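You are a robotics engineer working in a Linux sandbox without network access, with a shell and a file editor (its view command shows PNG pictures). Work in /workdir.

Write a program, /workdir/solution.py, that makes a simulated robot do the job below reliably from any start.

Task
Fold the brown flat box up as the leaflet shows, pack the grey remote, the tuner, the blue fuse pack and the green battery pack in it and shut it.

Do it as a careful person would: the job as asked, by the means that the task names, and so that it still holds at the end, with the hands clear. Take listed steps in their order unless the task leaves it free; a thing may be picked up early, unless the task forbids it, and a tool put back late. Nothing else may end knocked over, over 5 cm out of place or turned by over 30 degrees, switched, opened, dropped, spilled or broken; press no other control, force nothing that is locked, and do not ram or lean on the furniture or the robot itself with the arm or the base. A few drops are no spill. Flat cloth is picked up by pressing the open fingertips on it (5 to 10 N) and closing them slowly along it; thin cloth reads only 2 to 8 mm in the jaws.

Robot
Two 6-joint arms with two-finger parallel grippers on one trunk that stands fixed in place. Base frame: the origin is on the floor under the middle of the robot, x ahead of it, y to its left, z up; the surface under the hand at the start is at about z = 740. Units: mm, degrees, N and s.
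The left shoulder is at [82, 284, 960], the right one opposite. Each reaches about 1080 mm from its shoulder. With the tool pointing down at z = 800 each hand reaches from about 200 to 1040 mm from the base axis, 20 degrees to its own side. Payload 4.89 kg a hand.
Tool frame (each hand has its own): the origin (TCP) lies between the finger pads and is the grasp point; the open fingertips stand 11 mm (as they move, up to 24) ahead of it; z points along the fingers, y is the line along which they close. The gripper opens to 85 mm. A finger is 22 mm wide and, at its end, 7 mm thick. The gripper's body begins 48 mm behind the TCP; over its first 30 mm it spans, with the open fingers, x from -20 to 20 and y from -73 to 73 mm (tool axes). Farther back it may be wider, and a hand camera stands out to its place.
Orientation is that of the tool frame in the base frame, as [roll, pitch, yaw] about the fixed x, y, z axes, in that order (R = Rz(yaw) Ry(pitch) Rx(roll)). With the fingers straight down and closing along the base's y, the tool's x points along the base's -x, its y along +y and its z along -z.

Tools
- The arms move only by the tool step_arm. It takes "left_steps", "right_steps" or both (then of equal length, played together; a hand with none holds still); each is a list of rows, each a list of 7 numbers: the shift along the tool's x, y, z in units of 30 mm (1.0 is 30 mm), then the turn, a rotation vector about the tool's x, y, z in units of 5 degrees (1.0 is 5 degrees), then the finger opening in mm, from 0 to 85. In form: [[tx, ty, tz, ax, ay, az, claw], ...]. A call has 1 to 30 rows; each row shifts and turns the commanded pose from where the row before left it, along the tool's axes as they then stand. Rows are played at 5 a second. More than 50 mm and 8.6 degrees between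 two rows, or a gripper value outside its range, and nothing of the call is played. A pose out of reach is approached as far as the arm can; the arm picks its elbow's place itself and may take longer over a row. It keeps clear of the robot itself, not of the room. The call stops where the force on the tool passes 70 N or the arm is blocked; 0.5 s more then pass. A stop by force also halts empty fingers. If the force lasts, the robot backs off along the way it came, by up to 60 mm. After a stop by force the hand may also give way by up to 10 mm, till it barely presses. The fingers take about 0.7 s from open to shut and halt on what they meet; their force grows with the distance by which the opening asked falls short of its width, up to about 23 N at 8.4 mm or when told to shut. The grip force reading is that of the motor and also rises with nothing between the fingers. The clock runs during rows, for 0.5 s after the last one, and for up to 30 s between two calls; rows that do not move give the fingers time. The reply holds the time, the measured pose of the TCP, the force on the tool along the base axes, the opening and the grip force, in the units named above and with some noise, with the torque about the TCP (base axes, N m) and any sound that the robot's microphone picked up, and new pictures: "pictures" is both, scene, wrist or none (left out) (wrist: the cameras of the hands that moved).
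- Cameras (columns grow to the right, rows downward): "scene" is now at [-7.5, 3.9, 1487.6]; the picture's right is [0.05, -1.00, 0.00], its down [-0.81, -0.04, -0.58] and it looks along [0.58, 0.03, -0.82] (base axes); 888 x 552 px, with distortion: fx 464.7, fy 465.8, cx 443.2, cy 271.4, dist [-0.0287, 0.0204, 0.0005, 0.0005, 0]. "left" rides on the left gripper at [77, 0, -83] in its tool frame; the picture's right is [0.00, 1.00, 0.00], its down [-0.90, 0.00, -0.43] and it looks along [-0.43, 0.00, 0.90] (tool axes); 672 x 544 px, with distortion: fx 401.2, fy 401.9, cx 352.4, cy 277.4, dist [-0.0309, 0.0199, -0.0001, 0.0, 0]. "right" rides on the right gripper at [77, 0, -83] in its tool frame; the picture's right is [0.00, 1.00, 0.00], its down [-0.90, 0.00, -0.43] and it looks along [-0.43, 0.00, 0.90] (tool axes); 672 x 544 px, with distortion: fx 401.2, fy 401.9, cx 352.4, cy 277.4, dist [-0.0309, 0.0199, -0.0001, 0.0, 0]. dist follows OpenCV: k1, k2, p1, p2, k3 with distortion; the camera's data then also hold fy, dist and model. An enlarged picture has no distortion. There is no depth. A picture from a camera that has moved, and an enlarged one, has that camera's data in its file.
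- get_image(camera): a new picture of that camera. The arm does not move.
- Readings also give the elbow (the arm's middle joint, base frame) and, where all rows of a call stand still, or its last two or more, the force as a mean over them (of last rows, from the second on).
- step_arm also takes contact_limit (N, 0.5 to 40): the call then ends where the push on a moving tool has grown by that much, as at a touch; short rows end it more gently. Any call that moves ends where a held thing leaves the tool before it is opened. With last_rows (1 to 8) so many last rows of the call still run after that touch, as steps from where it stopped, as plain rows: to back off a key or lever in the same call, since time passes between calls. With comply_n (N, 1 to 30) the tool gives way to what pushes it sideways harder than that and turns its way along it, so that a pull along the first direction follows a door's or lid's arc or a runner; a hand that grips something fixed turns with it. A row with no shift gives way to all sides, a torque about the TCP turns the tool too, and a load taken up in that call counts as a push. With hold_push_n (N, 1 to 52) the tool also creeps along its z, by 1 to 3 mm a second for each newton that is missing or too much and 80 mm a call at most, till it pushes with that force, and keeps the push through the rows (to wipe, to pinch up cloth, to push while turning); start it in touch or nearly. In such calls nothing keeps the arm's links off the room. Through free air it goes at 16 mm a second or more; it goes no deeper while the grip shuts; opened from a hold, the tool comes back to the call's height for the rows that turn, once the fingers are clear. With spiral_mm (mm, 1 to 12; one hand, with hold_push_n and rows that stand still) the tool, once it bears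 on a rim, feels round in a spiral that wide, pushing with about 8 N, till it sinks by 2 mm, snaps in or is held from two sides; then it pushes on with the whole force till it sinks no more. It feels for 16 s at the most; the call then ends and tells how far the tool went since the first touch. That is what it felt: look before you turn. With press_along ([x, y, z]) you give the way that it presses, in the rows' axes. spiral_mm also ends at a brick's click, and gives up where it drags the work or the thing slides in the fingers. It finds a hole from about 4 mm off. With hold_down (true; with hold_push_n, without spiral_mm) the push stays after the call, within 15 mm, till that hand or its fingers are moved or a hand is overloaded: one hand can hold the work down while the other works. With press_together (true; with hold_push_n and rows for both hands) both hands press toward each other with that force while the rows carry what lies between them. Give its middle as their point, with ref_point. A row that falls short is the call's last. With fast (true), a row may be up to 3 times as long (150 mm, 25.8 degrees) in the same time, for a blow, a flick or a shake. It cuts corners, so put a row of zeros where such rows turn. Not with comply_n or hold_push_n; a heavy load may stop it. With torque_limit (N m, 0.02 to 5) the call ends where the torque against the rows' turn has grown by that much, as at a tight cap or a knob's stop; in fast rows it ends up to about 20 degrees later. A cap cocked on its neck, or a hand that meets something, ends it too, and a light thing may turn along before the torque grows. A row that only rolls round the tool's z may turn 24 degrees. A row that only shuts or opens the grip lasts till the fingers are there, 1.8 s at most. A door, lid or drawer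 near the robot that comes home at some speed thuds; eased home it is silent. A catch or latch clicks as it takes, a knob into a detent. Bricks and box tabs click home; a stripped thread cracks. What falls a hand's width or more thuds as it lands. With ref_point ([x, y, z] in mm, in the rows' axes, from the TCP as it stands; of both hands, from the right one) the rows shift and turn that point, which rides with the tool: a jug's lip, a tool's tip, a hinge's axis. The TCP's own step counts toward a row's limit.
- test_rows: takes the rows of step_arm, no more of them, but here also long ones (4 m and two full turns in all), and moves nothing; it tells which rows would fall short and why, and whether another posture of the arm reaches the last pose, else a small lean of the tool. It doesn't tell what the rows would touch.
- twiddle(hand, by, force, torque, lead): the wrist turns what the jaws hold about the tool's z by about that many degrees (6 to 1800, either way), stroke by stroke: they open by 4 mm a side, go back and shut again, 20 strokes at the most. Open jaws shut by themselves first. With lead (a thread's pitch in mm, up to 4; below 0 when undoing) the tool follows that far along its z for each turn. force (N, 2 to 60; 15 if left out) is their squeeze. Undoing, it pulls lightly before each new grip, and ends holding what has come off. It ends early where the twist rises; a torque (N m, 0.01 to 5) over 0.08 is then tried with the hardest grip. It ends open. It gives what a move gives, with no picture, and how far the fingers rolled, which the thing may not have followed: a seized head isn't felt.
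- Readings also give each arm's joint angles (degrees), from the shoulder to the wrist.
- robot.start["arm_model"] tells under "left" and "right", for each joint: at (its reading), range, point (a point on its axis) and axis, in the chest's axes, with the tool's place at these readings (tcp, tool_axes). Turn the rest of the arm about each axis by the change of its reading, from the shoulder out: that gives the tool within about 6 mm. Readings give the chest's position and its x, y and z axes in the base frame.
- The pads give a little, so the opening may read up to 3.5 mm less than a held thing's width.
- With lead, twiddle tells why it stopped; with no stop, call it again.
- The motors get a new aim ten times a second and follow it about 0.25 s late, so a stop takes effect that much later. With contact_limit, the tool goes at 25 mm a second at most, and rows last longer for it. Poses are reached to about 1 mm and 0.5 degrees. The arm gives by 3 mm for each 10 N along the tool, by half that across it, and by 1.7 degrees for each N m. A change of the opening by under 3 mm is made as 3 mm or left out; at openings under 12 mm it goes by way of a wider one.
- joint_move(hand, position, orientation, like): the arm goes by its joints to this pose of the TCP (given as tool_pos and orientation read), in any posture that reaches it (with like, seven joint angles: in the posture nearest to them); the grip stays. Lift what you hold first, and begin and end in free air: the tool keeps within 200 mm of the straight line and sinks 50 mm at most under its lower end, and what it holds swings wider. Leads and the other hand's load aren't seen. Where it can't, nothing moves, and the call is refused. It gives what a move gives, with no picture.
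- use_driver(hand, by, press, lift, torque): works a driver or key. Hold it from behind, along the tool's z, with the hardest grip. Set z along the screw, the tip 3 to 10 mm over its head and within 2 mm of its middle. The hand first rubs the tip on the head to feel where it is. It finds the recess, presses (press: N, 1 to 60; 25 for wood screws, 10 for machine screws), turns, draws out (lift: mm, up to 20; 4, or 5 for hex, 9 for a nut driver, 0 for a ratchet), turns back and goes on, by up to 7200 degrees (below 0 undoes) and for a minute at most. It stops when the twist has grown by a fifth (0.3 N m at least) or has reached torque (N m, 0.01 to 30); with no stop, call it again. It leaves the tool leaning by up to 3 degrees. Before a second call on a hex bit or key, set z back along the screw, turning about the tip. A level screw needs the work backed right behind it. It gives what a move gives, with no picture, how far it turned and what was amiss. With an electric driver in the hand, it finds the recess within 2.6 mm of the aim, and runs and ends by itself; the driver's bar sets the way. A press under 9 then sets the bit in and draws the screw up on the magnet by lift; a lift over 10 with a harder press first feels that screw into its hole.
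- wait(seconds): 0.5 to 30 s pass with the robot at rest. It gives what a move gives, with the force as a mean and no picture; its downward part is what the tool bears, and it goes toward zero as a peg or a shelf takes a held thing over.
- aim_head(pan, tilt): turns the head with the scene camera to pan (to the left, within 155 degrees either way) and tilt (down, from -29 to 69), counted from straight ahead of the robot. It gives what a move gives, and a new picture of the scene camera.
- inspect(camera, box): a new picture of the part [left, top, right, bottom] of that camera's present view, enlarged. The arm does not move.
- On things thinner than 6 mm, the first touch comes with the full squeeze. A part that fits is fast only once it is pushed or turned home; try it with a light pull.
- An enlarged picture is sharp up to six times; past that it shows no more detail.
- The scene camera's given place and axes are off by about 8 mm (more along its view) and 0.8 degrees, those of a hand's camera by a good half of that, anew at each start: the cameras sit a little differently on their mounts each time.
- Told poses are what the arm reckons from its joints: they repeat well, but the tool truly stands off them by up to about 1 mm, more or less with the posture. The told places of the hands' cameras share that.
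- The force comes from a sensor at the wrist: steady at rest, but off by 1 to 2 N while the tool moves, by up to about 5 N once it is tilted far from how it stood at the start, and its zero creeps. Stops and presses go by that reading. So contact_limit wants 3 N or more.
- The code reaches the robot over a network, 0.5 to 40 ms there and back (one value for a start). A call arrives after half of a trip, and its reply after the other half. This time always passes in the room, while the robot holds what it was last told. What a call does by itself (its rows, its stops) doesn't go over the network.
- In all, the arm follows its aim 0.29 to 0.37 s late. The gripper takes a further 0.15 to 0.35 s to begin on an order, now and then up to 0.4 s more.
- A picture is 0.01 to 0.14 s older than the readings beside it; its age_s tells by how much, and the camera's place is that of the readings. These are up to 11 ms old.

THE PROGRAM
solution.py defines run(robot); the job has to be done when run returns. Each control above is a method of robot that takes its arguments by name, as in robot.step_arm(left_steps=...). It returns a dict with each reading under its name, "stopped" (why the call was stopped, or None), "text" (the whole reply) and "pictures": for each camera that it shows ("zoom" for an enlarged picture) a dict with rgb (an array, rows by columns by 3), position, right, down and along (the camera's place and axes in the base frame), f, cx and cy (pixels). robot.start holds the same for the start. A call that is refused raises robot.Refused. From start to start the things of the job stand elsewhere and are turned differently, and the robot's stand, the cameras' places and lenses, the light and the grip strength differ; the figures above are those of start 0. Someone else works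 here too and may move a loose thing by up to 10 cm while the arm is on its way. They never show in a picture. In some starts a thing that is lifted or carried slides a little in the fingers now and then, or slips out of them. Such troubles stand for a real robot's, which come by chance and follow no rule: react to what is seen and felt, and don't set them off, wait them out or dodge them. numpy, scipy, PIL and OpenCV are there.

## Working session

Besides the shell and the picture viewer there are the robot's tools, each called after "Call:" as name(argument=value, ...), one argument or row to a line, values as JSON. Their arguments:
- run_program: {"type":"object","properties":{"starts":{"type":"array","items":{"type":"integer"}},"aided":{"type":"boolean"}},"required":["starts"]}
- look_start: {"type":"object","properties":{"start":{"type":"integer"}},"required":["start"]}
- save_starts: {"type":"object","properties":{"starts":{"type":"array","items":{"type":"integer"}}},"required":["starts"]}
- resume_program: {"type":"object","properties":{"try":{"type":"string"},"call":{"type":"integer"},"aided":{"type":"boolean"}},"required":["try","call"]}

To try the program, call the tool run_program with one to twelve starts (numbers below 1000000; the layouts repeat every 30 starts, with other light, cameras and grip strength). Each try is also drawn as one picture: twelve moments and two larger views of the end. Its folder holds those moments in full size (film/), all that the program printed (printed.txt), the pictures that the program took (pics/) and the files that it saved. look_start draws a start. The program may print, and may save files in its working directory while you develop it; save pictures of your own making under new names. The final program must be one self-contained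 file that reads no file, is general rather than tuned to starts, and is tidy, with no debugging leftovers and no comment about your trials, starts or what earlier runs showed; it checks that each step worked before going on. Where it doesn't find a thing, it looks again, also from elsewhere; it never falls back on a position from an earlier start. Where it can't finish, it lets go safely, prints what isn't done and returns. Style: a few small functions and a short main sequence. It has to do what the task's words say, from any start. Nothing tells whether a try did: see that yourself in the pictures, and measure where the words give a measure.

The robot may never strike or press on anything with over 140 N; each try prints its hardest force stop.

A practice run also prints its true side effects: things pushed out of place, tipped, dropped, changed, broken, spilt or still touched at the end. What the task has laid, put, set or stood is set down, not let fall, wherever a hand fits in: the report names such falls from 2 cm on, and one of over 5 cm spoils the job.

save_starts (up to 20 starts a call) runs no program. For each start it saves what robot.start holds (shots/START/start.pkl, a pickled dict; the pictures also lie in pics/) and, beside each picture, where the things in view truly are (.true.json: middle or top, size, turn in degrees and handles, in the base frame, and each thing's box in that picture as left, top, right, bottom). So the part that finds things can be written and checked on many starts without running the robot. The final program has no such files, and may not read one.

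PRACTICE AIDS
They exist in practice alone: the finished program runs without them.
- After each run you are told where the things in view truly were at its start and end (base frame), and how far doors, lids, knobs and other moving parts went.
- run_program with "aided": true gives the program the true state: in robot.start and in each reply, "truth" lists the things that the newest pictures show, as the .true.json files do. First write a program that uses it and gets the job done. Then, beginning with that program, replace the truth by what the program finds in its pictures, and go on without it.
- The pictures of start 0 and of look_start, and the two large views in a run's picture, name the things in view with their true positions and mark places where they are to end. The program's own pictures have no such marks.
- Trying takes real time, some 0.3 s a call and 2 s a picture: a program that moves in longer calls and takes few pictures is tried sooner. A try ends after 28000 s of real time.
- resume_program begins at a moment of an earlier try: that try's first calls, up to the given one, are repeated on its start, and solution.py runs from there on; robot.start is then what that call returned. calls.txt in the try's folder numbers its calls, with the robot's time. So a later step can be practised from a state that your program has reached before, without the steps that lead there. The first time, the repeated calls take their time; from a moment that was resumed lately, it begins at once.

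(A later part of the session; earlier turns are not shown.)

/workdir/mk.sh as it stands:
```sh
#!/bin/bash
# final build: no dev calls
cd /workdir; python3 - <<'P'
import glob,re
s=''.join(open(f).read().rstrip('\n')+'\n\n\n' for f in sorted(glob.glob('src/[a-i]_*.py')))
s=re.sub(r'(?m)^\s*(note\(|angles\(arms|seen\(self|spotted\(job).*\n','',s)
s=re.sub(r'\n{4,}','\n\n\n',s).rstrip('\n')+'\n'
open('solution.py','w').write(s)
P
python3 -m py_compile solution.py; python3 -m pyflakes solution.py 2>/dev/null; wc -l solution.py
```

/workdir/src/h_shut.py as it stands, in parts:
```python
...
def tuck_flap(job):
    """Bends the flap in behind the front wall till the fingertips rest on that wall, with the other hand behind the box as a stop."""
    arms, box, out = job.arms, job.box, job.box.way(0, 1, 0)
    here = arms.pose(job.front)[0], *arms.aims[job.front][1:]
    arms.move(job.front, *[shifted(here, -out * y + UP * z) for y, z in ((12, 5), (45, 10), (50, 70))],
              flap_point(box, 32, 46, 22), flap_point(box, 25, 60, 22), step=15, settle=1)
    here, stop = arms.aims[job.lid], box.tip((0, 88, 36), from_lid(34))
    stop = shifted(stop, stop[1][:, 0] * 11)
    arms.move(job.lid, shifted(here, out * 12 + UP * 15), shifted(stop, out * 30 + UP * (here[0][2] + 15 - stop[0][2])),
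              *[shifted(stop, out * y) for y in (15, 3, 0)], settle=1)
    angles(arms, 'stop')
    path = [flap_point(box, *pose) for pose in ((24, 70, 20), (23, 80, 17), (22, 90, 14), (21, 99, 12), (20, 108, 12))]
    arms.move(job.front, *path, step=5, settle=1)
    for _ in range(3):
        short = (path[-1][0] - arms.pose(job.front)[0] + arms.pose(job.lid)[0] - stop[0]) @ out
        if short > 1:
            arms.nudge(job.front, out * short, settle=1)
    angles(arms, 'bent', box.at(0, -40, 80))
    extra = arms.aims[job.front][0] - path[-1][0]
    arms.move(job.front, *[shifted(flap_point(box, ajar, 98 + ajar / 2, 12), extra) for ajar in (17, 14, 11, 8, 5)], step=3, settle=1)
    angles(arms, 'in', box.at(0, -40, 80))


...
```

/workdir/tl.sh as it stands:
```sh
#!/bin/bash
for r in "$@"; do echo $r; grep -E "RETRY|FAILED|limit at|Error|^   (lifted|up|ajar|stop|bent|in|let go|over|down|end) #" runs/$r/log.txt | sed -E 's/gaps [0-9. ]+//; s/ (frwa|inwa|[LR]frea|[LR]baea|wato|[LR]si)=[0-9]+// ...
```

Call:
run_program(
  starts=[1262,1392,795,1215],
  aided=true,
)

```text
start 1262: the program ran to its end; ended at 767 s after 459 calls; force stops 0; side effects: none; picture: runs/063_start1262/film.png
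truly, at the start (base frame, mm): brown flat box middle [615.0, -79.0, 741.0], turned 24.0 degrees; grey remote middle [569.0, -407.0, 749.0], turned 104.0 degrees; brown flat box inside top [614.0, -78.0, 743.0], turned 24.0 degrees; tuner middle [522.0, -276.0, 748.0], turned 62.0 degrees; blue fuse pack middle [717.0, 344.0, 751.0], turned -176.0 degrees; green battery pack middle [557.0, 432.0, 749.0], turned 78.0 degrees; brown flat box right lid wing middle [629.0, 168.0, 741.0], turned to 0.0 degrees (shut 90.0, open 0.0); brown flat box lid flap middle [484.0, 210.0, 741.0], turned to 0.0 degrees (shut 90.0, open 0.0); brown flat box inner wall middle [683.0, -230.0, 741.0], turned to -0.0 degrees (shut 90.0, open 0.0); brown flat box wall top middle [672.0, -205.0, 741.0], turned to -0.0 degrees (shut 90.0, open 0.0); brown flat box front wall middle [661.0, -180.0, 741.0], turned to -0.0 degrees (shut 90.0, open 0.0); brown flat box left front ear middle [547.0, -233.0, 741.0], turned to -0.0 degrees (shut 90.0, open 0.0); brown flat box lid middle [525.0, 118.0, 741.0], turned to -0.0 degrees (shut 90.0, open 0.0); brown flat box right back ear middle [684.0, 73.0, 741.0], turned to 0.0 degrees (shut 90.0, open 0.0); brown flat box left side middle [500.0, -131.0, 741.0], turned to 0.0 degrees (shut 90.0, open 0.0); brown flat box right front ear middle [776.0, -130.0, 741.0], turned to -0.0 degrees (shut 90.0, open 0.0)
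truly, at the end (base frame, mm): brown flat box middle [621.0, -84.0, 741.0], turned 23.0 degrees; grey remote middle [665.0, -56.0, 752.0], turned -158.0 degrees; brown flat box inside top [621.0, -83.0, 743.0], turned 23.0 degrees; tuner middle [598.0, -129.0, 751.0], turned 113.0 degrees; blue fuse pack middle [554.0, -69.0, 754.0], turned 112.0 degrees; green battery pack middle [602.0, -49.0, 752.0], turned 113.0 degrees; brown flat box left front ear middle [588.0, -190.0, 766.0], turned to 89.6 degrees (shut 90.0, open 0.0); brown flat box wall top middle [655.0, -161.0, 790.0], turned to 89.9 degrees (shut 90.0, open 0.0); brown flat box front wall middle [656.0, -164.0, 766.0], turned to 89.4 degrees (shut 90.0, open 0.0); brown flat box lid flap middle [651.0, -153.0, 768.0], turned to 86.5 degrees (shut 90.0, open 0.0); brown flat box inner wall middle [653.0, -158.0, 766.0], turned to 89.3 degrees (shut 90.0, open 0.0); brown flat box left lid wing middle [530.0, -119.0, 770.0], turned to 89.0 degrees (shut 90.0, open 0.0); brown flat box left side middle [528.0, -125.0, 766.0], turned to 89.3 degrees (shut 90.0, open 0.0); brown flat box lid middle [619.0, -78.0, 789.0], turned to 93.1 degrees (shut 90.0, open 0.0); brown flat box left back ear middle [520.0, -37.0, 766.0], turned to 89.4 degrees (shut 90.0, open 0.0); brown flat box right lid wing middle [707.0, -43.0, 770.0], turned to 94.4 degrees (shut 90.0, open 0.0)
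truly, parts that move: brown flat box right lid wing turns from 90 (shut) to 0 (open) degrees: 0 at the start, 0 to 167.9 on the way, 94.4 at the end; brown flat box lid flap turns from 90 (shut) to 0 (open) degrees: 0 at the start, 0 to 120.7 on the way, 86.5 at the end; brown flat box inner wall turns from 90 (shut) to 0 (open) degrees: -0 at the start, -0 to 123.4 on the way, 89.3 at the end; brown flat box wall top turns from 90 (shut) to 0 (open) degrees: -0 at the start, -0.3 to 91.5 on the way, 89.9 at the end; brown flat box front wall turns from 90 (shut) to 0 (open) degrees: -0 at the start, -0.1 to 91.4 on the way, 89.4 at the end; brown flat box left front ear turns from 90 (shut) to 0 (open) degrees: -0 at the start, -61.9 to 148.4 on the way, 89.6 at the end; brown flat box lid turns from 90 (shut) to 0 (open) degrees: -0 at the start, -1.8 to 93.1 on the way, 93.1 at the end; brown flat box right back ear turns from 90 (shut) to 0 (open) degrees: 0 at the start, -40.5 to 169.5 on the way, 89.4 at the end

start 1392: the program ran to its end; ended at 706 s after 428 calls; force stops 0; side effects: none; picture: runs/063_start1392/film.png
truly, at the start (base frame, mm): brown flat box middle [611.0, -131.0, 741.0], turned 13.0 degrees; grey remote middle [536.0, -404.0, 749.0], turned -6.0 degrees; brown flat box inside top [610.0, -129.0, 743.0], turned 13.0 degrees; tuner middle [702.0, -449.0, 748.0], turned 45.0 degrees; blue fuse pack middle [552.0, 327.0, 751.0], turned -162.0 degrees; green battery pack middle [682.0, 279.0, 749.0], turned 169.0 degrees; brown flat box lid flap middle [541.0, 179.0, 741.0], turned to 0.0 degrees (shut 90.0, open 0.0); brown flat box lid middle [564.0, 80.0, 741.0], turned to 0.0 degrees (shut 90.0, open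 0.0); brown flat box inner wall middle [647.0, -292.0, 741.0], turned to -0.0 degrees (shut 90.0, open 0.0); brown flat box left lid wing middle [450.0, 58.0, 741.0], turned to 0.0 degrees (shut 90.0, open 0.0); brown flat box wall top middle [641.0, -266.0, 741.0], turned to -0.0 degrees (shut 90.0, open 0.0); brown flat box right lid wing middle [676.0, 109.0, 741.0], turned to 0.0 degrees (shut 90.0, open 0.0); brown flat box front wall middle [635.0, -239.0, 741.0], turned to -0.0 degrees (shut 90.0, open 0.0); brown flat box right front ear middle [758.0, -213.0, 741.0], turned to -0.0 degrees (shut 90.0, open 0.0); brown flat box back wall middle [587.0, -23.0, 741.0], turned to -0.0 degrees (shut 90.0, open 0.0); brown flat box left front ear middle [513.0, -268.0, 741.0], turned to -0.0 degrees (shut 90.0, open 0.0)
truly, at the end (base frame, mm): brown flat box middle [611.0, -138.0, 741.0], turned 11.0 degrees; grey remote middle [659.0, -117.0, 752.0], turned 9.0 degrees; brown flat box inside top [611.0, -137.0, 743.0], turned 11.0 degrees; tuner middle [579.0, -175.0, 751.0], turned 100.0 degrees; blue fuse pack middle [548.0, -107.0, 754.0], turned 99.0 degrees; green battery pack middle [600.0, -97.0, 752.0], turned 101.0 degrees; brown flat box wall top middle [627.0, -220.0, 789.0], turned to 90.7 degrees (shut 90.0, open 0.0); brown flat box left front ear middle [556.0, -234.0, 766.0], turned to 89.6 degrees (shut 90.0, open 0.0); brown flat box front wall middle [628.0, -223.0, 766.0], turned to 89.4 degrees (shut 90.0, open 0.0); brown flat box lid flap middle [626.0, -212.0, 769.0], turned to 86.8 degrees (shut 90.0, open 0.0); brown flat box inner wall middle [627.0, -216.0, 766.0], turned to 88.4 degrees (shut 90.0, open 0.0); brown flat box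 lid middle [610.0, -131.0, 789.0], turned to 92.8 degrees (shut 90.0, open 0.0); brown flat box right front ear middle [699.0, -206.0, 766.0], turned to 89.6 degrees (shut 90.0, open 0.0); brown flat box left lid wing middle [515.0, -153.0, 771.0], turned to 89.6 degrees (shut 90.0, open 0.0); brown flat box left side middle [512.0, -158.0, 766.0], turned to 89.4 degrees (shut 90.0, open 0.0); brown flat box right lid wing middle [705.0, -116.0, 771.0], turned to 94.2 degrees (shut 90.0, open 0.0)
truly, parts that move: brown flat box lid flap turns from 90 (shut) to 0 (open) degrees: 0 at the start, 0 to 117.5 on the way, 86.8 at the end; brown flat box lid turns from 90 (shut) to 0 (open) degrees: 0 at the start, -1.9 to 92.8 on the way, 92.8 at the end; brown flat box inner wall turns from 90 (shut) to 0 (open) degrees: -0 at the start, -0 to 124.8 on the way, 88.4 at the end; brown flat box left lid wing turns from 90 (shut) to 0 (open) degrees: 0 at the start, 0 to 165.8 on the way, 89.6 at the end; brown flat box wall top turns from 90 (shut) to 0 (open) degrees: -0 at the start, -0 to 92.2 on the way, 90.7 at the end; brown flat box right lid wing turns from 90 (shut) to 0 (open) degrees: 0 at the start, 0 to 168.2 on the way, 94.2 at the end; brown flat box front wall turns from 90 (shut) to 0 (open) degrees: -0 at the start, -0 to 92.2 on the way, 89.4 at the end; brown flat box right front ear turns from 90 (shut) to 0 (open) degrees: -0 at the start, -34.1 to 145.3 on the way, 89.6 at the end

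start 795: the program ran to its end; ended at 793 s after 497 calls; force stops 0; side effects: none; picture: runs/063_start795/film.png
truly, at the start (base frame, mm): brown flat box middle [610.0, 147.0, 741.0], turned -20.0 degrees; grey remote middle [866.0, -223.0, 749.0], turned 91.0 degrees; brown flat box inside top [610.0, 149.0, 743.0], turned -20.0 degrees; tuner middle [689.0, -325.0, 748.0], turned 151.0 degrees; blue fuse pack middle [560.0, 527.0, 751.0], turned 9.0 degrees; green battery pack middle [699.0, 569.0, 749.0], turned 154.0 degrees; brown flat box left back ear middle [529.0, 293.0, 741.0], turned to 0.0 degrees (shut 90.0, open 0.0); brown flat box left lid wing middle [575.0, 393.0, 741.0], turned to 0.0 degrees (shut 90.0, open 0.0); brown flat box inner wall middle [554.0, -8.0, 741.0], turned to -0.0 degrees (shut 90.0, open 0.0); brown flat box wall top middle [563.0, 17.0, 741.0], turned to -0.0 degrees (shut 90.0, open 0.0); brown flat box front wall middle [572.0, 43.0, 741.0], turned to -0.0 degrees (shut 90.0, open 0.0); brown flat box left side middle [492.0, 190.0, 741.0], turned to 0.0 degrees (shut 90.0, open 0.0); brown flat box right front ear middle [690.0, -1.0, 741.0], turned to -0.0 degrees (shut 90.0, open 0.0); brown flat box back wall middle [647.0, 251.0, 741.0], turned to -0.0 degrees (shut 90.0, open 0.0); brown flat box lid middle [683.0, 350.0, 741.0], turned to 0.0 degrees (shut 90.0, open 0.0); brown flat box left front ear middle [454.0, 84.0, 741.0], turned to -0.0 degrees (shut 90.0, open 0.0)
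truly, at the end (base frame, mm): brown flat box middle [573.0, 125.0, 741.0], turned -22.0 degrees; grey remote middle [624.0, 115.0, 752.0], turned 157.0 degrees; brown flat box inside top [573.0, 126.0, 743.0], turned -22.0 degrees; tuner middle [526.0, 112.0, 751.0], turned 67.0 degrees; blue fuse pack middle [537.0, 185.0, 754.0], turned -114.0 degrees; green battery pack middle [585.0, 165.0, 752.0], turned 67.0 degrees; brown flat box left back ear middle [535.0, 230.0, 766.0], turned to 89.4 degrees (shut 90.0, open 0.0); brown flat box back wall middle [606.0, 206.0, 766.0], turned to 87.3 degrees (shut 90.0, open 0.0); brown flat box lid middle [575.0, 131.0, 790.0], turned to 92.4 degrees (shut 90.0, open 0.0); brown flat box right back ear middle [674.0, 174.0, 766.0], turned to 89.4 degrees (shut 90.0, open 0.0); brown flat box left lid wing middle [484.0, 165.0, 771.0], turned to 89.6 degrees (shut 90.0, open 0.0); brown flat box left side middle [478.0, 164.0, 766.0], turned to 89.2 degrees (shut 90.0, open 0.0); brown flat box right lid wing middle [663.0, 92.0, 771.0], turned to 92.0 degrees (shut 90.0, open 0.0); brown flat box right side middle [667.0, 86.0, 766.0], turned to 89.2 degrees (shut 90.0, open 0.0); brown flat box wall top middle [541.0, 48.0, 790.0], turned to 89.2 degrees (shut 90.0, open 0.0); brown flat box lid flap middle [544.0, 55.0, 770.0], turned to 87.1 degrees (shut 90.0, open 0.0)
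truly, parts that move: brown flat box left back ear turns from 90 (shut) to 0 (open) degrees: 0 at the start, -61.4 to 170.4 on the way, 89.4 at the end; brown flat box left lid wing turns from 90 (shut) to 0 (open) degrees: 0 at the start, 0 to 167.9 on the way, 89.6 at the end; brown flat box inner wall turns from 90 (shut) to 0 (open) degrees: -0 at the start, -0 to 125.7 on the way, 90 at the end; brown flat box wall top turns from 90 (shut) to 0 (open) degrees: -0 at the start, -0 to 91 on the way, 89.2 at the end; brown flat box front wall turns from 90 (shut) to 0 (open) degrees: -0 at the start, -0 to 91.8 on the way, 89.4 at the end; brown flat box left side turns from 90 (shut) to 0 (open) degrees: 0 at the start, 0 to 155.4 on the way, 89.2 at the end; brown flat box right front ear turns from 90 (shut) to 0 (open) degrees: -0 at the start, -49.8 to 144.8 on the way, 89.6 at the end; brown flat box back wall turns from 90 (shut) to 0 (open) degrees: -0 at the start, -0.9 to 90.7 on the way, 87.3 at the end

start 1215: the program ran to its end; ended at 747 s after 449 calls; force stops 0; side effects: none; picture: runs/063_start1215/film.png
truly, at the start (base frame, mm): brown flat box middle [610.0, 147.0, 741.0], turned -20.0 degrees; grey remote middle [866.0, -223.0, 749.0], turned 91.0 degrees; brown flat box inside top [610.0, 149.0, 743.0], turned -20.0 degrees; tuner middle [689.0, -325.0, 748.0], turned 151.0 degrees; blue fuse pack middle [560.0, 527.0, 751.0], turned 9.0 degrees; green battery pack middle [699.0, 569.0, 749.0], turned 154.0 degrees; brown flat box lid flap middle [717.0, 445.0, 741.0], turned to 0.0 degrees (shut 90.0, open 0.0); brown flat box left lid wing middle [575.0, 393.0, 741.0], turned to 0.0 degrees (shut 90.0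, open 0.0); brown flat box lid middle [683.0, 350.0, 741.0], turned to 0.0 degrees (shut 90.0, open 0.0); brown flat box inner wall middle [554.0, -8.0, 741.0], turned to -0.0 degrees (shut 90.0, open 0.0); brown flat box wall top middle [563.0, 17.0, 741.0], turned to -0.0 degrees (shut 90.0, open 0.0); brown flat box front wall middle [572.0, 43.0, 741.0], turned to -0.0 degrees (shut 90.0, open 0.0); brown flat box back wall middle [647.0, 251.0, 741.0], turned to -0.0 degrees (shut 90.0, open 0.0); brown flat box left back ear middle [529.0, 293.0, 741.0], turned to 0.0 degrees (shut 90.0, open 0.0); brown flat box right lid wing middle [793.0, 314.0, 741.0], turned to 0.0 degrees (shut 90.0, open 0.0); brown flat box right front ear middle [690.0, -1.0, 741.0], turned to -0.0 degrees (shut 90.0, open 0.0)
truly, at the end (base frame, mm): brown flat box middle [574.0, 125.0, 741.0], turned -21.0 degrees; grey remote middle [624.0, 114.0, 752.0], turned 158.0 degrees; brown flat box inside top [575.0, 127.0, 743.0], turned -21.0 degrees; tuner middle [525.0, 111.0, 751.0], turned 68.0 degrees; blue fuse pack middle [537.0, 183.0, 754.0], turned -113.0 degrees; green battery pack middle [586.0, 166.0, 752.0], turned 68.0 degrees; brown flat box left back ear middle [535.0, 230.0, 766.0], turned to 89.4 degrees (shut 90.0, open 0.0); brown flat box back wall middle [606.0, 207.0, 766.0], turned to 87.4 degrees (shut 90.0, open 0.0); brown flat box lid middle [577.0, 132.0, 789.0], turned to 92.8 degrees (shut 90.0, open 0.0); brown flat box right back ear middle [674.0, 176.0, 766.0], turned to 89.4 degrees (shut 90.0, open 0.0); brown flat box left lid wing middle [485.0, 164.0, 771.0], turned to 89.6 degrees (shut 90.0, open 0.0); brown flat box left side middle [479.0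, 162.0, 766.0], turned to 89.5 degrees (shut 90.0, open 0.0); brown flat box right lid wing middle [665.0, 94.0, 771.0], turned to 93.7 degrees (shut 90.0, open 0.0); brown flat box right side middle [669.0, 88.0, 766.0], turned to 89.5 degrees (shut 90.0, open 0.0); brown flat box wall top middle [544.0, 47.0, 789.0], turned to 90.9 degrees (shut 90.0, open 0.0); brown flat box lid flap middle [547.0, 55.0, 769.0], turned to 86.8 degrees (shut 90.0, open 0.0)
truly, parts that move: brown flat box lid flap turns from 90 (shut) to 0 (open) degrees: 0 at the start, 0 to 105.4 on the way, 86.8 at the end; brown flat box left lid wing turns from 90 (shut) to 0 (open) degrees: 0 at the start, 0 to 168.7 on the way, 89.6 at the end; brown flat box lid turns from 90 (shut) to 0 (open) degrees: 0 at the start, -2 to 92.8 on the way, 92.8 at the end; brown flat box inner wall turns from 90 (shut) to 0 (open) degrees: -0 at the start, -0 to 124.2 on the way, 88.3 at the end; brown flat box wall top turns from 90 (shut) to 0 (open) degrees: -0 at the start, -0 to 92.6 on the way, 90.9 at the end; brown flat box front wall turns from 90 (shut) to 0 (open) degrees: -0 at the start, -0 to 91.6 on the way, 89.4 at the end; brown flat box back wall turns from 90 (shut) to 0 (open) degrees: -0 at the start, -1.2 to 90.7 on the way, 87.4 at the end; brown flat box left back ear turns from 90 (shut) to 0 (open) degrees: 0 at the start, -59.5 to 172 on the way, 89.4 at the end
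```

```bash
cd /workdir; ./tl.sh $(cd runs; ls -d 063*) | grep -vE "^ (lifted|up) "
```

```text
063_start1215
 ajar #427 R [-3. -1.1 25.2] L [ 1.4 1.3 -0.8] bawa=91 Lliwi=90 li=63 lifl=56 Rliwi=95 [573, 123] -21.0 0
 stop #430 R [-1. 0.1 0.4] L [ 1. 1.1 -1.9] bawa=90 li=66 lifl=56 Rliwi=95 [573, 123] -21.0 0
 bent #433 R [-3.6 -6.6 1.8] L [ 2.7 7. -2. ] bawa=85 li=76 lifl=98 Rliwi=95 [573, 124] -21.0 0
 in #435 R [-5.8 -5.8 13.3] L [ 3.1 7.7 -2.2] bawa=87 li=88 lifl=96 Rliwi=94 [574, 124] -21.0 0
 over #437 R [-1.5 -3. 13.2] L [-0.1 1.3 -1.8] bawa=87 Lliwi=90 li=88 lifl=95 Rliwi=94 [574, 125] -21.0 0
 let go #440 R [ 0.8 0.4 -1.1] L [ 0.3 1.2 -1.6] bawa=87 Lliwi=90 li=88 lifl=90 Rliwi=94 [574, 125] -21.0 0
 down #442 R [ 0.3 0.4 -0.4] L [ 0. 0.4 -0.1] Lliwi=90 li=93 lifl=87 Rliwi=94 [574, 125] -21.0 0
 end #449 R [-0.6 0.6 -0.4] L [ 1.1 1.9 -3.5] bawa=87 Lliwi=90 li=93 lifl=87 Rliwi=94 [574, 125] -21.0 0
063_start1262
 ajar #437 R [-0.8 -0.7 23. ] L [-0.9 1.3 1.3] bawa=91 Lliwi=89 li=64 lifl=64 Rliwi=95 [621, -84] 23.0 0
 stop #440 R [0.2 0.6 2.9] L [-1.2 1.4 0.1] bawa=91 li=63 lifl=65 Rliwi=95 [621, -84] 23.0 0
 bent #443 R [ 2.4 -2.6 2.8] L [-3.4 4.6 0.1] bawa=88 Lliwi=89 li=71 lifl=104 [621, -84] 23.0 0
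 in #445 R [-2.4 0.3 15.4] L [-0.6 3.5 0.2] bawa=88 Lliwi=89 li=84 lifl=100 [621, -84] 23.0 0
 over #447 R [-2.1 1.1 15.4] L [-0.4 -0.1 0.4] bawa=87 Lliwi=89 li=86 lifl=97 Rliwi=95 [621, -84] 23.0 0
 let go #450 R [0.7 0.8 0.4] L [-0.1 0.1 1.7] bawa=87 Lliwi=89 li=88 lifl=90 Rliwi=94 [621, -84] 23.0 0
 down #452 R [0.7 0.7 0.2] L [-0.1 -0.5 1.7] bawa=87 Lliwi=89 li=93 lifl=86 Rliwi=94 [621, -84] 23.0 0
 end #459 R [ 1. 1.2 -0.1] L [-0.2 -1.3 0.7] Lliwi=89 li=93 lifl=86 Rliwi=94 [621, -84] 23.0 0
063_start1392
 ajar #406 R [-2.2 -1.7 24.1] L [1.1 1.7 2. ] bawa=91 Lliwi=90 li=64 lifl=62 Rliwi=95 [612, -139] 11.0 0
 stop #409 R [ 1. -0.5 0. ] L [ 0.1 -0.6 -0.6] bawa=90 li=65 lifl=62 [612, -139] 11.0 0
 bent #412 R [ 1.8 -5.4 1. ] L [-1.2 4.7 -0.6] bawa=85 li=75 lifl=102 [612, -139] 11.0 0
 in #414 R [-2.6 -2.3 14.2] L [ 0.1 3.1 -0.5] bawa=87 li=87 lifl=100 [612, -139] 11.0 0
 over #416 R [-2.6 -1.5 14.3] L [ 0.7 -0.5 0.6] bawa=87 Lliwi=90 li=87 lifl=100 Rliwi=94 [612, -139] 11.0 0
 let go #419 R [ 0.7 0.5 -1.1] L [0.2 0.6 1.2] Lliwi=90 li=87 lifl=90 Rliwi=94 [611, -138] 11.0 0
 down #421 R [ 0.6 0.7 -1.4] L [ 0.1 -1. 1.5] Lliwi=90 li=93 lifl=87 Rliwi=94 [611, -138] 11.0 0
 end #428 R [ 0.1 0.8 -0.5] L [-0.1 -0.5 0.1] Lliwi=90 li=93 lifl=87 Rliwi=94 [611, -138] 11.0 0
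063_start795
 ajar #475 R [-1. -2. 24.3] L [-0.6 0.6 0.4] bawa=91 Lliwi=90 li=63 lifl=54 Rliwi=93 [571, 122] -22.0 0
 stop #478 R [ 0.1 -1. 2.2] L [-0.6 0.9 -0.5] bawa=90 li=66 lifl=54 [572, 122] -22.0 0
 bent #481 R [-2. -6.9 2.4] L [ 1. 6.8 -1.2] bawa=85 li=76 lifl=98 [572, 123] -22.0 0
 in #483 R [-3.2 -5.7 13.8] L [ 1.7 5.1 -0.9] bawa=87 li=87 lifl=96 [572, 123] -22.0 0
 over #485 R [-3. -4.6 13.6] L [ 0.1 -0.2 -0.2] Lliwi=90 li=87 lifl=92 Rliwi=92 [573, 125] -22.0 0
 let go #488 R [ 1.4 0.1 -0.1] L [-0.7 0.1 0.5] Lliwi=90 li=87 lifl=90 Rliwi=92 [573, 125] -22.0 0
 down #490 R [ 1.3 -0.3 0.1] L [-1. -1. 0.7] Lliwi=90 li=92 lifl=87 Rliwi=92 [573, 125] -22.0 0
 end #497 R [ 0.1 -0.3 -0.7] L [-2.8 -1. -2.8] bawa=87 Lliwi=90 li=92 lifl=87 Rliwi=92 [573, 125] -22.0 0
```

```bash
cd /workdir; sed -i 's/((24, 70, 20), (23, 80, 17), (22, 90, 14), (21, 99, 12), (20, 108, 12))/((24, 70, 20), (23, 80, 17), (22, 91, 14), (21, 101, 12), (20, 111, 12))/; s/98 + ajar \/ 2/101 + ajar \/ 2/' src/h_shut.py; ./mk.sh; cp solution.py final_v4.py; sed -n '/^def lower_lid/,/^# -.*the job/p' solution.py
```

```text
1189 solution.py
def lower_lid(job, bend, along):
    """Stands the back wall up and brings the lid down from its `bend`, till the flap hangs over the front wall."""
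    arms, box = job.arms, job.box
    wall = box.tip((0, -90, 50), from_front(29))
    arms.move(job.front, shifted(wall, UP * 60), shifted(wall, UP * 8))
    arms.move(job.front, shifted(wall, -UP * 4), step=4, settle=1)
    arms.press(job.front, UP * 25)
    arms.move(job.lid, *[lid_point(box, back, bend, along, from_lid(lean))
                         for back, lean in ((55, 50), (62, 45), (69, 40), (76, 36), (83, 34), (90, 34))], step=15)
    if arms.move(job.lid, *[lid_point(box, 90, lid, along, from_lid(34)) for lid in range(bend + 10, 66, 5)], contact_limit=8):
        raise Failed('the lid is caught')


def tuck_flap(job):
    """Bends the flap in behind the front wall till the fingertips rest on that wall, with the other hand behind the box as a stop."""
    arms, box, out = job.arms, job.box, job.box.way(0, 1, 0)
    here = arms.pose(job.front)[0], *arms.aims[job.front][1:]
    arms.move(job.front, *[shifted(here, -out * y + UP * z) for y, z in ((12, 5), (45, 10), (50, 70))],
              flap_point(box, 32, 46, 22), flap_point(box, 25, 60, 22), step=15, settle=1)
    here, stop = arms.aims[job.lid], box.tip((0, 88, 36), from_lid(34))
    stop = shifted(stop, stop[1][:, 0] * 11)
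    arms.move(job.lid, shifted(here, out * 12 + UP * 15), shifted(stop, out * 30 + UP * (here[0][2] + 15 - stop[0][2])),
              *[shifted(stop, out * y) for y in (15, 3, 0)], settle=1)
    path = [flap_point(box, *pose) for pose in ((24, 70, 20), (23, 80, 17), (22, 91, 14), (21, 101, 12), (20, 111, 12))]
    arms.move(job.front, *path, step=5, settle=1)
    for _ in range(3):
        short = (path[-1][0] - arms.pose(job.front)[0] + arms.pose(job.lid)[0] - stop[0]) @ out
        if short > 1:
            arms.nudge(job.front, out * short, settle=1)
    extra = arms.aims[job.front][0] - path[-1][0]
    arms.move(job.front, *[shifted(flap_point(box, ajar, 101 + ajar / 2, 12), extra) for ajar in (17, 14, 11, 8, 5)], step=3, settle=1)


def press_lid(job):
    """The hand from behind the box takes the lid over before the flap is let go, and presses it home."""
    arms, box, out = job.arms, job.box, job.box.way(0, 1, 0)
    stop, flap = arms.aims[job.lid], arms.aims[job.front]
    path = [lid_point(box, 90, lid, 115, from_lid(34)) for lid in (72, 80, 84, 88, 90.5)]
    arms.move(job.lid, shifted(stop, out * 15), shifted(stop, out * 15 + UP * 60), *path[:2])
    caught = arms.move(job.lid, path[2], step=4, contact_limit=15)
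    arms.move(job.front, shifted(flap, UP * 5 - out * 3), shifted(flap, UP * 7 - out * 25), step=5)
    if caught or arms.move(job.lid, *path[3:], step=4, settle=2, contact_limit=25):
        raise Failed('the lid is caught')
    arms.move_both({job.lid: [shifted(path[-1], UP * 15), shifted(path[-1], UP * 70 + out * 200)],
                    job.front: [shifted(flap, UP * 15 - out * 40), shifted(flap, UP * 70 - out * 110)]})


def clear_view(job):
    job.arms.park()
    return job.arms.close_view(job.box, 60)


def shut(job):
    """Shuts the lid. It must hide the tuner, and no more card may show round the box than before (the leaflet is partly brown)."""
    view = clear_view(job)
    job.locate()
    if 'lid' not in job.loose or job.card_seen([view], OPEN_LID, [], 0) > 0.8:
        job.loose = {key: angle for key, angle in job.loose.items() if key not in ('back', 'lid')}
        job.view_while_open = view
        raise_lid(job)
        bend, along = 0, 105
    else:
        job.approach((0, -130, 130), from_front(29), (0, 260, 130), from_lid(45))
        bend, along = 40, 30   # a creased lid pushed higher up would come down before the back wall stands
    job.loose.update({'back': 55, 'lid': 45})
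    lower_lid(job, bend, along)
    tuck_flap(job)
    press_lid(job)
    view, closed = clear_view(job), box_shape({**job.firm, **SHUT}, {})
    found = job.locate(closed)
    before, after = (job.card_seen([picture], AROUND, closed, 6) for picture in (job.view_while_open, view))
    if not found or after > before + 0.03 or job.card_seen([view], TUNER, [], 0) < 0.5:
        raise Failed('the lid has not stayed shut')


# ---------------------------------------------------------------- the job
```

Call:
run_program(
  starts=[2102,2142,2180,2205,2245,2278,2309,2321,2344,2396,2417,2453],
)

```text
start 2102: the program ran to its end; ended at 735 s after 440 calls; force stops 0; side effects: none; picture: runs/064_start2102/film.png
truly, at the start (base frame, mm): brown flat box middle [615.0, -79.0, 741.0], turned 24.0 degrees; grey remote middle [569.0, -407.0, 749.0], turned 104.0 degrees; brown flat box inside top [614.0, -78.0, 743.0], turned 24.0 degrees; tuner middle [522.0, -276.0, 748.0], turned 62.0 degrees; blue fuse pack middle [717.0, 344.0, 751.0], turned -176.0 degrees; green battery pack middle [557.0, 432.0, 749.0], turned 78.0 degrees; brown flat box right lid wing middle [629.0, 168.0, 741.0], turned to 0.0 degrees (shut 90.0, open 0.0); brown flat box lid flap middle [484.0, 210.0, 741.0], turned to 0.0 degrees (shut 90.0, open 0.0); brown flat box lid middle [525.0, 118.0, 741.0], turned to -0.0 degrees (shut 90.0, open 0.0); brown flat box right back ear middle [684.0, 73.0, 741.0], turned to 0.0 degrees (shut 90.0, open 0.0); brown flat box back wall middle [569.0, 22.0, 741.0], turned to -0.0 degrees (shut 90.0, open 0.0); brown flat box left front ear middle [547.0, -233.0, 741.0], turned to -0.0 degrees (shut 90.0, open 0.0); brown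 flat box front wall middle [661.0, -180.0, 741.0], turned to -0.0 degrees (shut 90.0, open 0.0); brown flat box wall top middle [672.0, -205.0, 741.0], turned to -0.0 degrees (shut 90.0, open 0.0); brown flat box inner wall middle [683.0, -230.0, 741.0], turned to -0.0 degrees (shut 90.0, open 0.0); brown flat box left lid wing middle [419.0, 73.0, 741.0], turned to 0.0 degrees (shut 90.0, open 0.0)
truly, at the end (base frame, mm): brown flat box middle [621.0, -83.0, 741.0], turned 23.0 degrees; grey remote middle [665.0, -54.0, 752.0], turned -158.0 degrees; brown flat box inside top [621.0, -82.0, 743.0], turned 23.0 degrees; tuner middle [596.0, -128.0, 751.0], turned 113.0 degrees; blue fuse pack middle [555.0, -69.0, 754.0], turned 112.0 degrees; green battery pack middle [603.0, -49.0, 752.0], turned 113.0 degrees; brown flat box left front ear middle [588.0, -188.0, 766.0], turned to 89.6 degrees (shut 90.0, open 0.0); brown flat box wall top middle [654.0, -160.0, 789.0], turned to 91.9 degrees (shut 90.0, open 0.0); brown flat box front wall middle [656.0, -163.0, 766.0], turned to 89.4 degrees (shut 90.0, open 0.0); brown flat box lid flap middle [651.0, -152.0, 769.0], turned to 86.8 degrees (shut 90.0, open 0.0); brown flat box inner wall middle [653.0, -156.0, 766.0], turned to 87.2 degrees (shut 90.0, open 0.0); brown flat box left lid wing middle [530.0, -118.0, 771.0], turned to 89.5 degrees (shut 90.0, open 0.0); brown flat box left side middle [528.0, -123.0, 766.0], turned to 89.6 degrees (shut 90.0, open 0.0); brown flat box lid middle [618.0, -77.0, 789.0], turned to 92.8 degrees (shut 90.0, open 0.0); brown flat box right front ear middle [721.0, -131.0, 766.0], turned to 89.6 degrees (shut 90.0, open 0.0); brown flat box left back ear middle [520.0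, -36.0, 766.0], turned to 89.4 degrees (shut 90.0, open 0.0)
truly, parts that move: brown flat box right lid wing turns from 90 (shut) to 0 (open) degrees: 0 at the start, 0 to 167.7 on the way, 94.2 at the end; brown flat box lid flap turns from 90 (shut) to 0 (open) degrees: 0 at the start, 0 to 121.2 on the way, 86.8 at the end; brown flat box lid turns from 90 (shut) to 0 (open) degrees: -0 at the start, -1.9 to 92.8 on the way, 92.8 at the end; brown flat box right back ear turns from 90 (shut) to 0 (open) degrees: 0 at the start, -43.5 to 170.5 on the way, 89.4 at the end; brown flat box back wall turns from 90 (shut) to 0 (open) degrees: -0 at the start, -1 to 90.7 on the way, 87.4 at the end; brown flat box left front ear turns from 90 (shut) to 0 (open) degrees: -0 at the start, -54.9 to 144.5 on the way, 89.6 at the end; brown flat box front wall turns from 90 (shut) to 0 (open) degrees: -0 at the start, -0.1 to 91.7 on the way, 89.4 at the end; brown flat box wall top turns from 90 (shut) to 0 (open) degrees: -0 at the start, -0.1 to 93.5 on the way, 91.9 at the end
The box is folded, packed and shut.

start 2142: the program ran to its end; ended at 732 s after 417 calls; force stops 0; side effects: none; picture: runs/064_start2142/film.png
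truly, at the start (base frame, mm): brown flat box middle [611.0, -131.0, 741.0], turned 13.0 degrees; grey remote middle [536.0, -404.0, 749.0], turned -6.0 degrees; brown flat box inside top [610.0, -129.0, 743.0], turned 13.0 degrees; tuner middle [702.0, -449.0, 748.0], turned 45.0 degrees; blue fuse pack middle [552.0, 326.0, 751.0], turned -162.0 degrees; green battery pack middle [682.0, 279.0, 749.0], turned 169.0 degrees; brown flat box lid middle [564.0, 80.0, 741.0], turned to 0.0 degrees (shut 90.0, open 0.0); brown flat box lid flap middle [542.0, 179.0, 741.0], turned to 0.0 degrees (shut 90.0, open 0.0); brown flat box left lid wing middle [450.0, 58.0, 741.0], turned to 0.0 degrees (shut 90.0, open 0.0); brown flat box back wall middle [587.0, -23.0, 741.0], turned to -0.0 degrees (shut 90.0, open 0.0); brown flat box right lid wing middle [676.0, 108.0, 741.0], turned to 0.0 degrees (shut 90.0, open 0.0); brown flat box left back ear middle [464.0, -51.0, 741.0], turned to 0.0 degrees (shut 90.0, open 0.0); brown flat box right back ear middle [709.0, 4.0, 741.0], turned to 0.0 degrees (shut 90.0, open 0.0); brown flat box inner wall middle [647.0, -292.0, 741.0], turned to -0.0 degrees (shut 90.0, open 0.0); brown flat box wall top middle [641.0, -266.0, 741.0], turned to -0.0 degrees (shut 90.0, open 0.0); brown flat box left side middle [488.0, -158.0, 741.0], turned to 0.0 degrees (shut 90.0, open 0.0)
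truly, at the end (base frame, mm): brown flat box middle [614.0, -140.0, 741.0], turned 11.0 degrees; grey remote middle [662.0, -120.0, 752.0], turned 10.0 degrees; brown flat box inside top [614.0, -138.0, 743.0], turned 11.0 degrees; tuner middle [581.0, -179.0, 751.0], turned 100.0 degrees; blue fuse pack middle [551.0, -109.0, 754.0], turned 99.0 degrees; green battery pack middle [602.0, -100.0, 752.0], turned 101.0 degrees; brown flat box wall top middle [630.0, -222.0, 789.0], turned to 91.3 degrees (shut 90.0, open 0.0); brown flat box left front ear middle [559.0, -235.0, 766.0], turned to 89.6 degrees (shut 90.0, open 0.0); brown flat box lid flap middle [628.0, -214.0, 770.0], turned to 87.1 degrees (shut 90.0, open 0.0); brown flat box front wall middle [631.0, -225.0, 766.0], turned to 89.4 degrees (shut 90.0, open 0.0); brown flat box inner wall middle [629.0, -218.0, 766.0], turned to 87.8 degrees (shut 90.0, open 0.0); brown flat box lid middle [613.0, -133.0, 790.0], turned to 92.4 degrees (shut 90.0, open 0.0); brown flat box right front ear middle [701.0, -208.0, 766.0], turned to 89.6 degrees (shut 90.0, open 0.0); brown flat box left lid wing middle [518.0, -154.0, 771.0], turned to 89.4 degrees (shut 90.0, open 0.0); brown flat box left side middle [514.0, -159.0, 766.0], turned to 89.5 degrees (shut 90.0, open 0.0); brown flat box right lid wing middle [707.0, -118.0, 771.0], turned to 95.3 degrees (shut 90.0, open 0.0)
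truly, parts that move: brown flat box lid turns from 90 (shut) to 0 (open) degrees: 0 at the start, -1.9 to 92.4 on the way, 92.4 at the end; brown flat box lid flap turns from 90 (shut) to 0 (open) degrees: 0 at the start, 0 to 120.3 on the way, 87.1 at the end; brown flat box left lid wing turns from 90 (shut) to 0 (open) degrees: 0 at the start, 0 to 169.3 on the way, 89.4 at the end; brown flat box back wall turns from 90 (shut) to 0 (open) degrees: -0 at the start, -1 to 90.7 on the way, 87.4 at the end; brown flat box right lid wing turns from 90 (shut) to 0 (open) degrees: 0 at the start, 0 to 169.3 on the way, 95.3 at the end; brown flat box left back ear turns from 90 (shut) to 0 (open) degrees: 0 at the start, -50.4 to 171.7 on the way, 89.4 at the end; brown flat box right back ear turns from 90 (shut) to 0 (open) degrees: 0 at the start, -29.9 to 169.9 on the way, 89.4 at the end; brown flat box inner wall turns from 90 (shut) to 0 (open) degrees: -0 at the start, -0 to 123.2 on the way, 87.8 at the end
The box is folded, packed and shut.

start 2180: the program ran to its end; ended at 717 s after 416 calls; force stops 0; side effects: none; picture: runs/064_start2180/film.png
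truly, at the start (base frame, mm): brown flat box middle [581.0, -150.0, 741.0], turned 22.0 degrees; grey remote middle [740.0, -462.0, 749.0], turned -17.0 degrees; brown flat box inside top [580.0, -148.0, 743.0], turned 22.0 degrees; tuner middle [584.0, -429.0, 748.0], turned -38.0 degrees; blue fuse pack middle [596.0, 293.0, 751.0], turned -179.0 degrees; green battery pack middle [791.0, 268.0, 749.0], turned 163.0 degrees; brown flat box left front ear middle [506.0, -301.0, 741.0], turned to -0.0 degrees (shut 90.0, open 0.0); brown flat box inner wall middle [642.0, -303.0, 741.0], turned to -0.0 degrees (shut 90.0, open 0.0); brown flat box wall top middle [632.0, -278.0, 741.0], turned to -0.0 degrees (shut 90.0, open 0.0); brown flat box front wall middle [622.0, -253.0, 741.0], turned to -0.0 degrees (shut 90.0, open 0.0); brown flat box left side middle [464.0, -196.0, 741.0], turned to 0.0 degrees (shut 90.0, open 0.0); brown flat box right lid wing middle [607.0, 97.0, 741.0], turned to 0.0 degrees (shut 90.0, open 0.0); brown flat box lid flap middle [464.0, 145.0, 741.0], turned to 0.0 degrees (shut 90.0, open 0.0); brown flat box lid middle [501.0, 51.0, 741.0], turned to -0.0 degrees (shut 90.0, open 0.0); brown flat box right back ear middle [657.0, -1.0, 741.0], turned to 0.0 degrees (shut 90.0, open 0.0); brown flat box back wall middle [540.0, -47.0, 741.0], turned to -0.0 degrees (shut 90.0, open 0.0)
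truly, at the end (base frame, mm): brown flat box middle [584.0, -158.0, 741.0], turned 20.0 degrees; grey remote middle [629.0, -130.0, 752.0], turned 19.0 degrees; brown flat box inside top [584.0, -156.0, 743.0], turned 20.0 degrees; tuner middle [570.0, -197.0, 751.0], turned -70.0 degrees; blue fuse pack middle [518.0, -139.0, 754.0], turned 109.0 degrees; green battery pack middle [567.0, -122.0, 752.0], turned 111.0 degrees; brown flat box wall top middle [614.0, -236.0, 789.0], turned to 91.6 degrees (shut 90.0, open 0.0); brown flat box left front ear middle [546.0, -261.0, 766.0], turned to 89.6 degrees (shut 90.0, open 0.0); brown flat box front wall middle [615.0, -239.0, 766.0], turned to 89.4 degrees (shut 90.0, open 0.0); brown flat box lid flap middle [611.0, -228.0, 768.0], turned to 86.6 degrees (shut 90.0, open 0.0); brown flat box inner wall middle [612.0, -232.0, 766.0], turned to 87.6 degrees (shut 90.0, open 0.0); brown flat box lid middle [582.0, -151.0, 789.0], turned to 93.1 degrees (shut 90.0, open 0.0); brown flat box left lid wing middle [492.0, -188.0, 770.0], turned to 89.6 degrees (shut 90.0, open 0.0); brown flat box left side middle [489.0, -193.0, 766.0], turned to 89.5 degrees (shut 90.0, open 0.0); brown flat box right lid wing middle [672.0, -121.0, 770.0], turned to 94.7 degrees (shut 90.0, open 0.0); brown flat box right side middle [680.0, -122.0, 766.0], turned to 89.5 degrees (shut 90.0, open 0.0)
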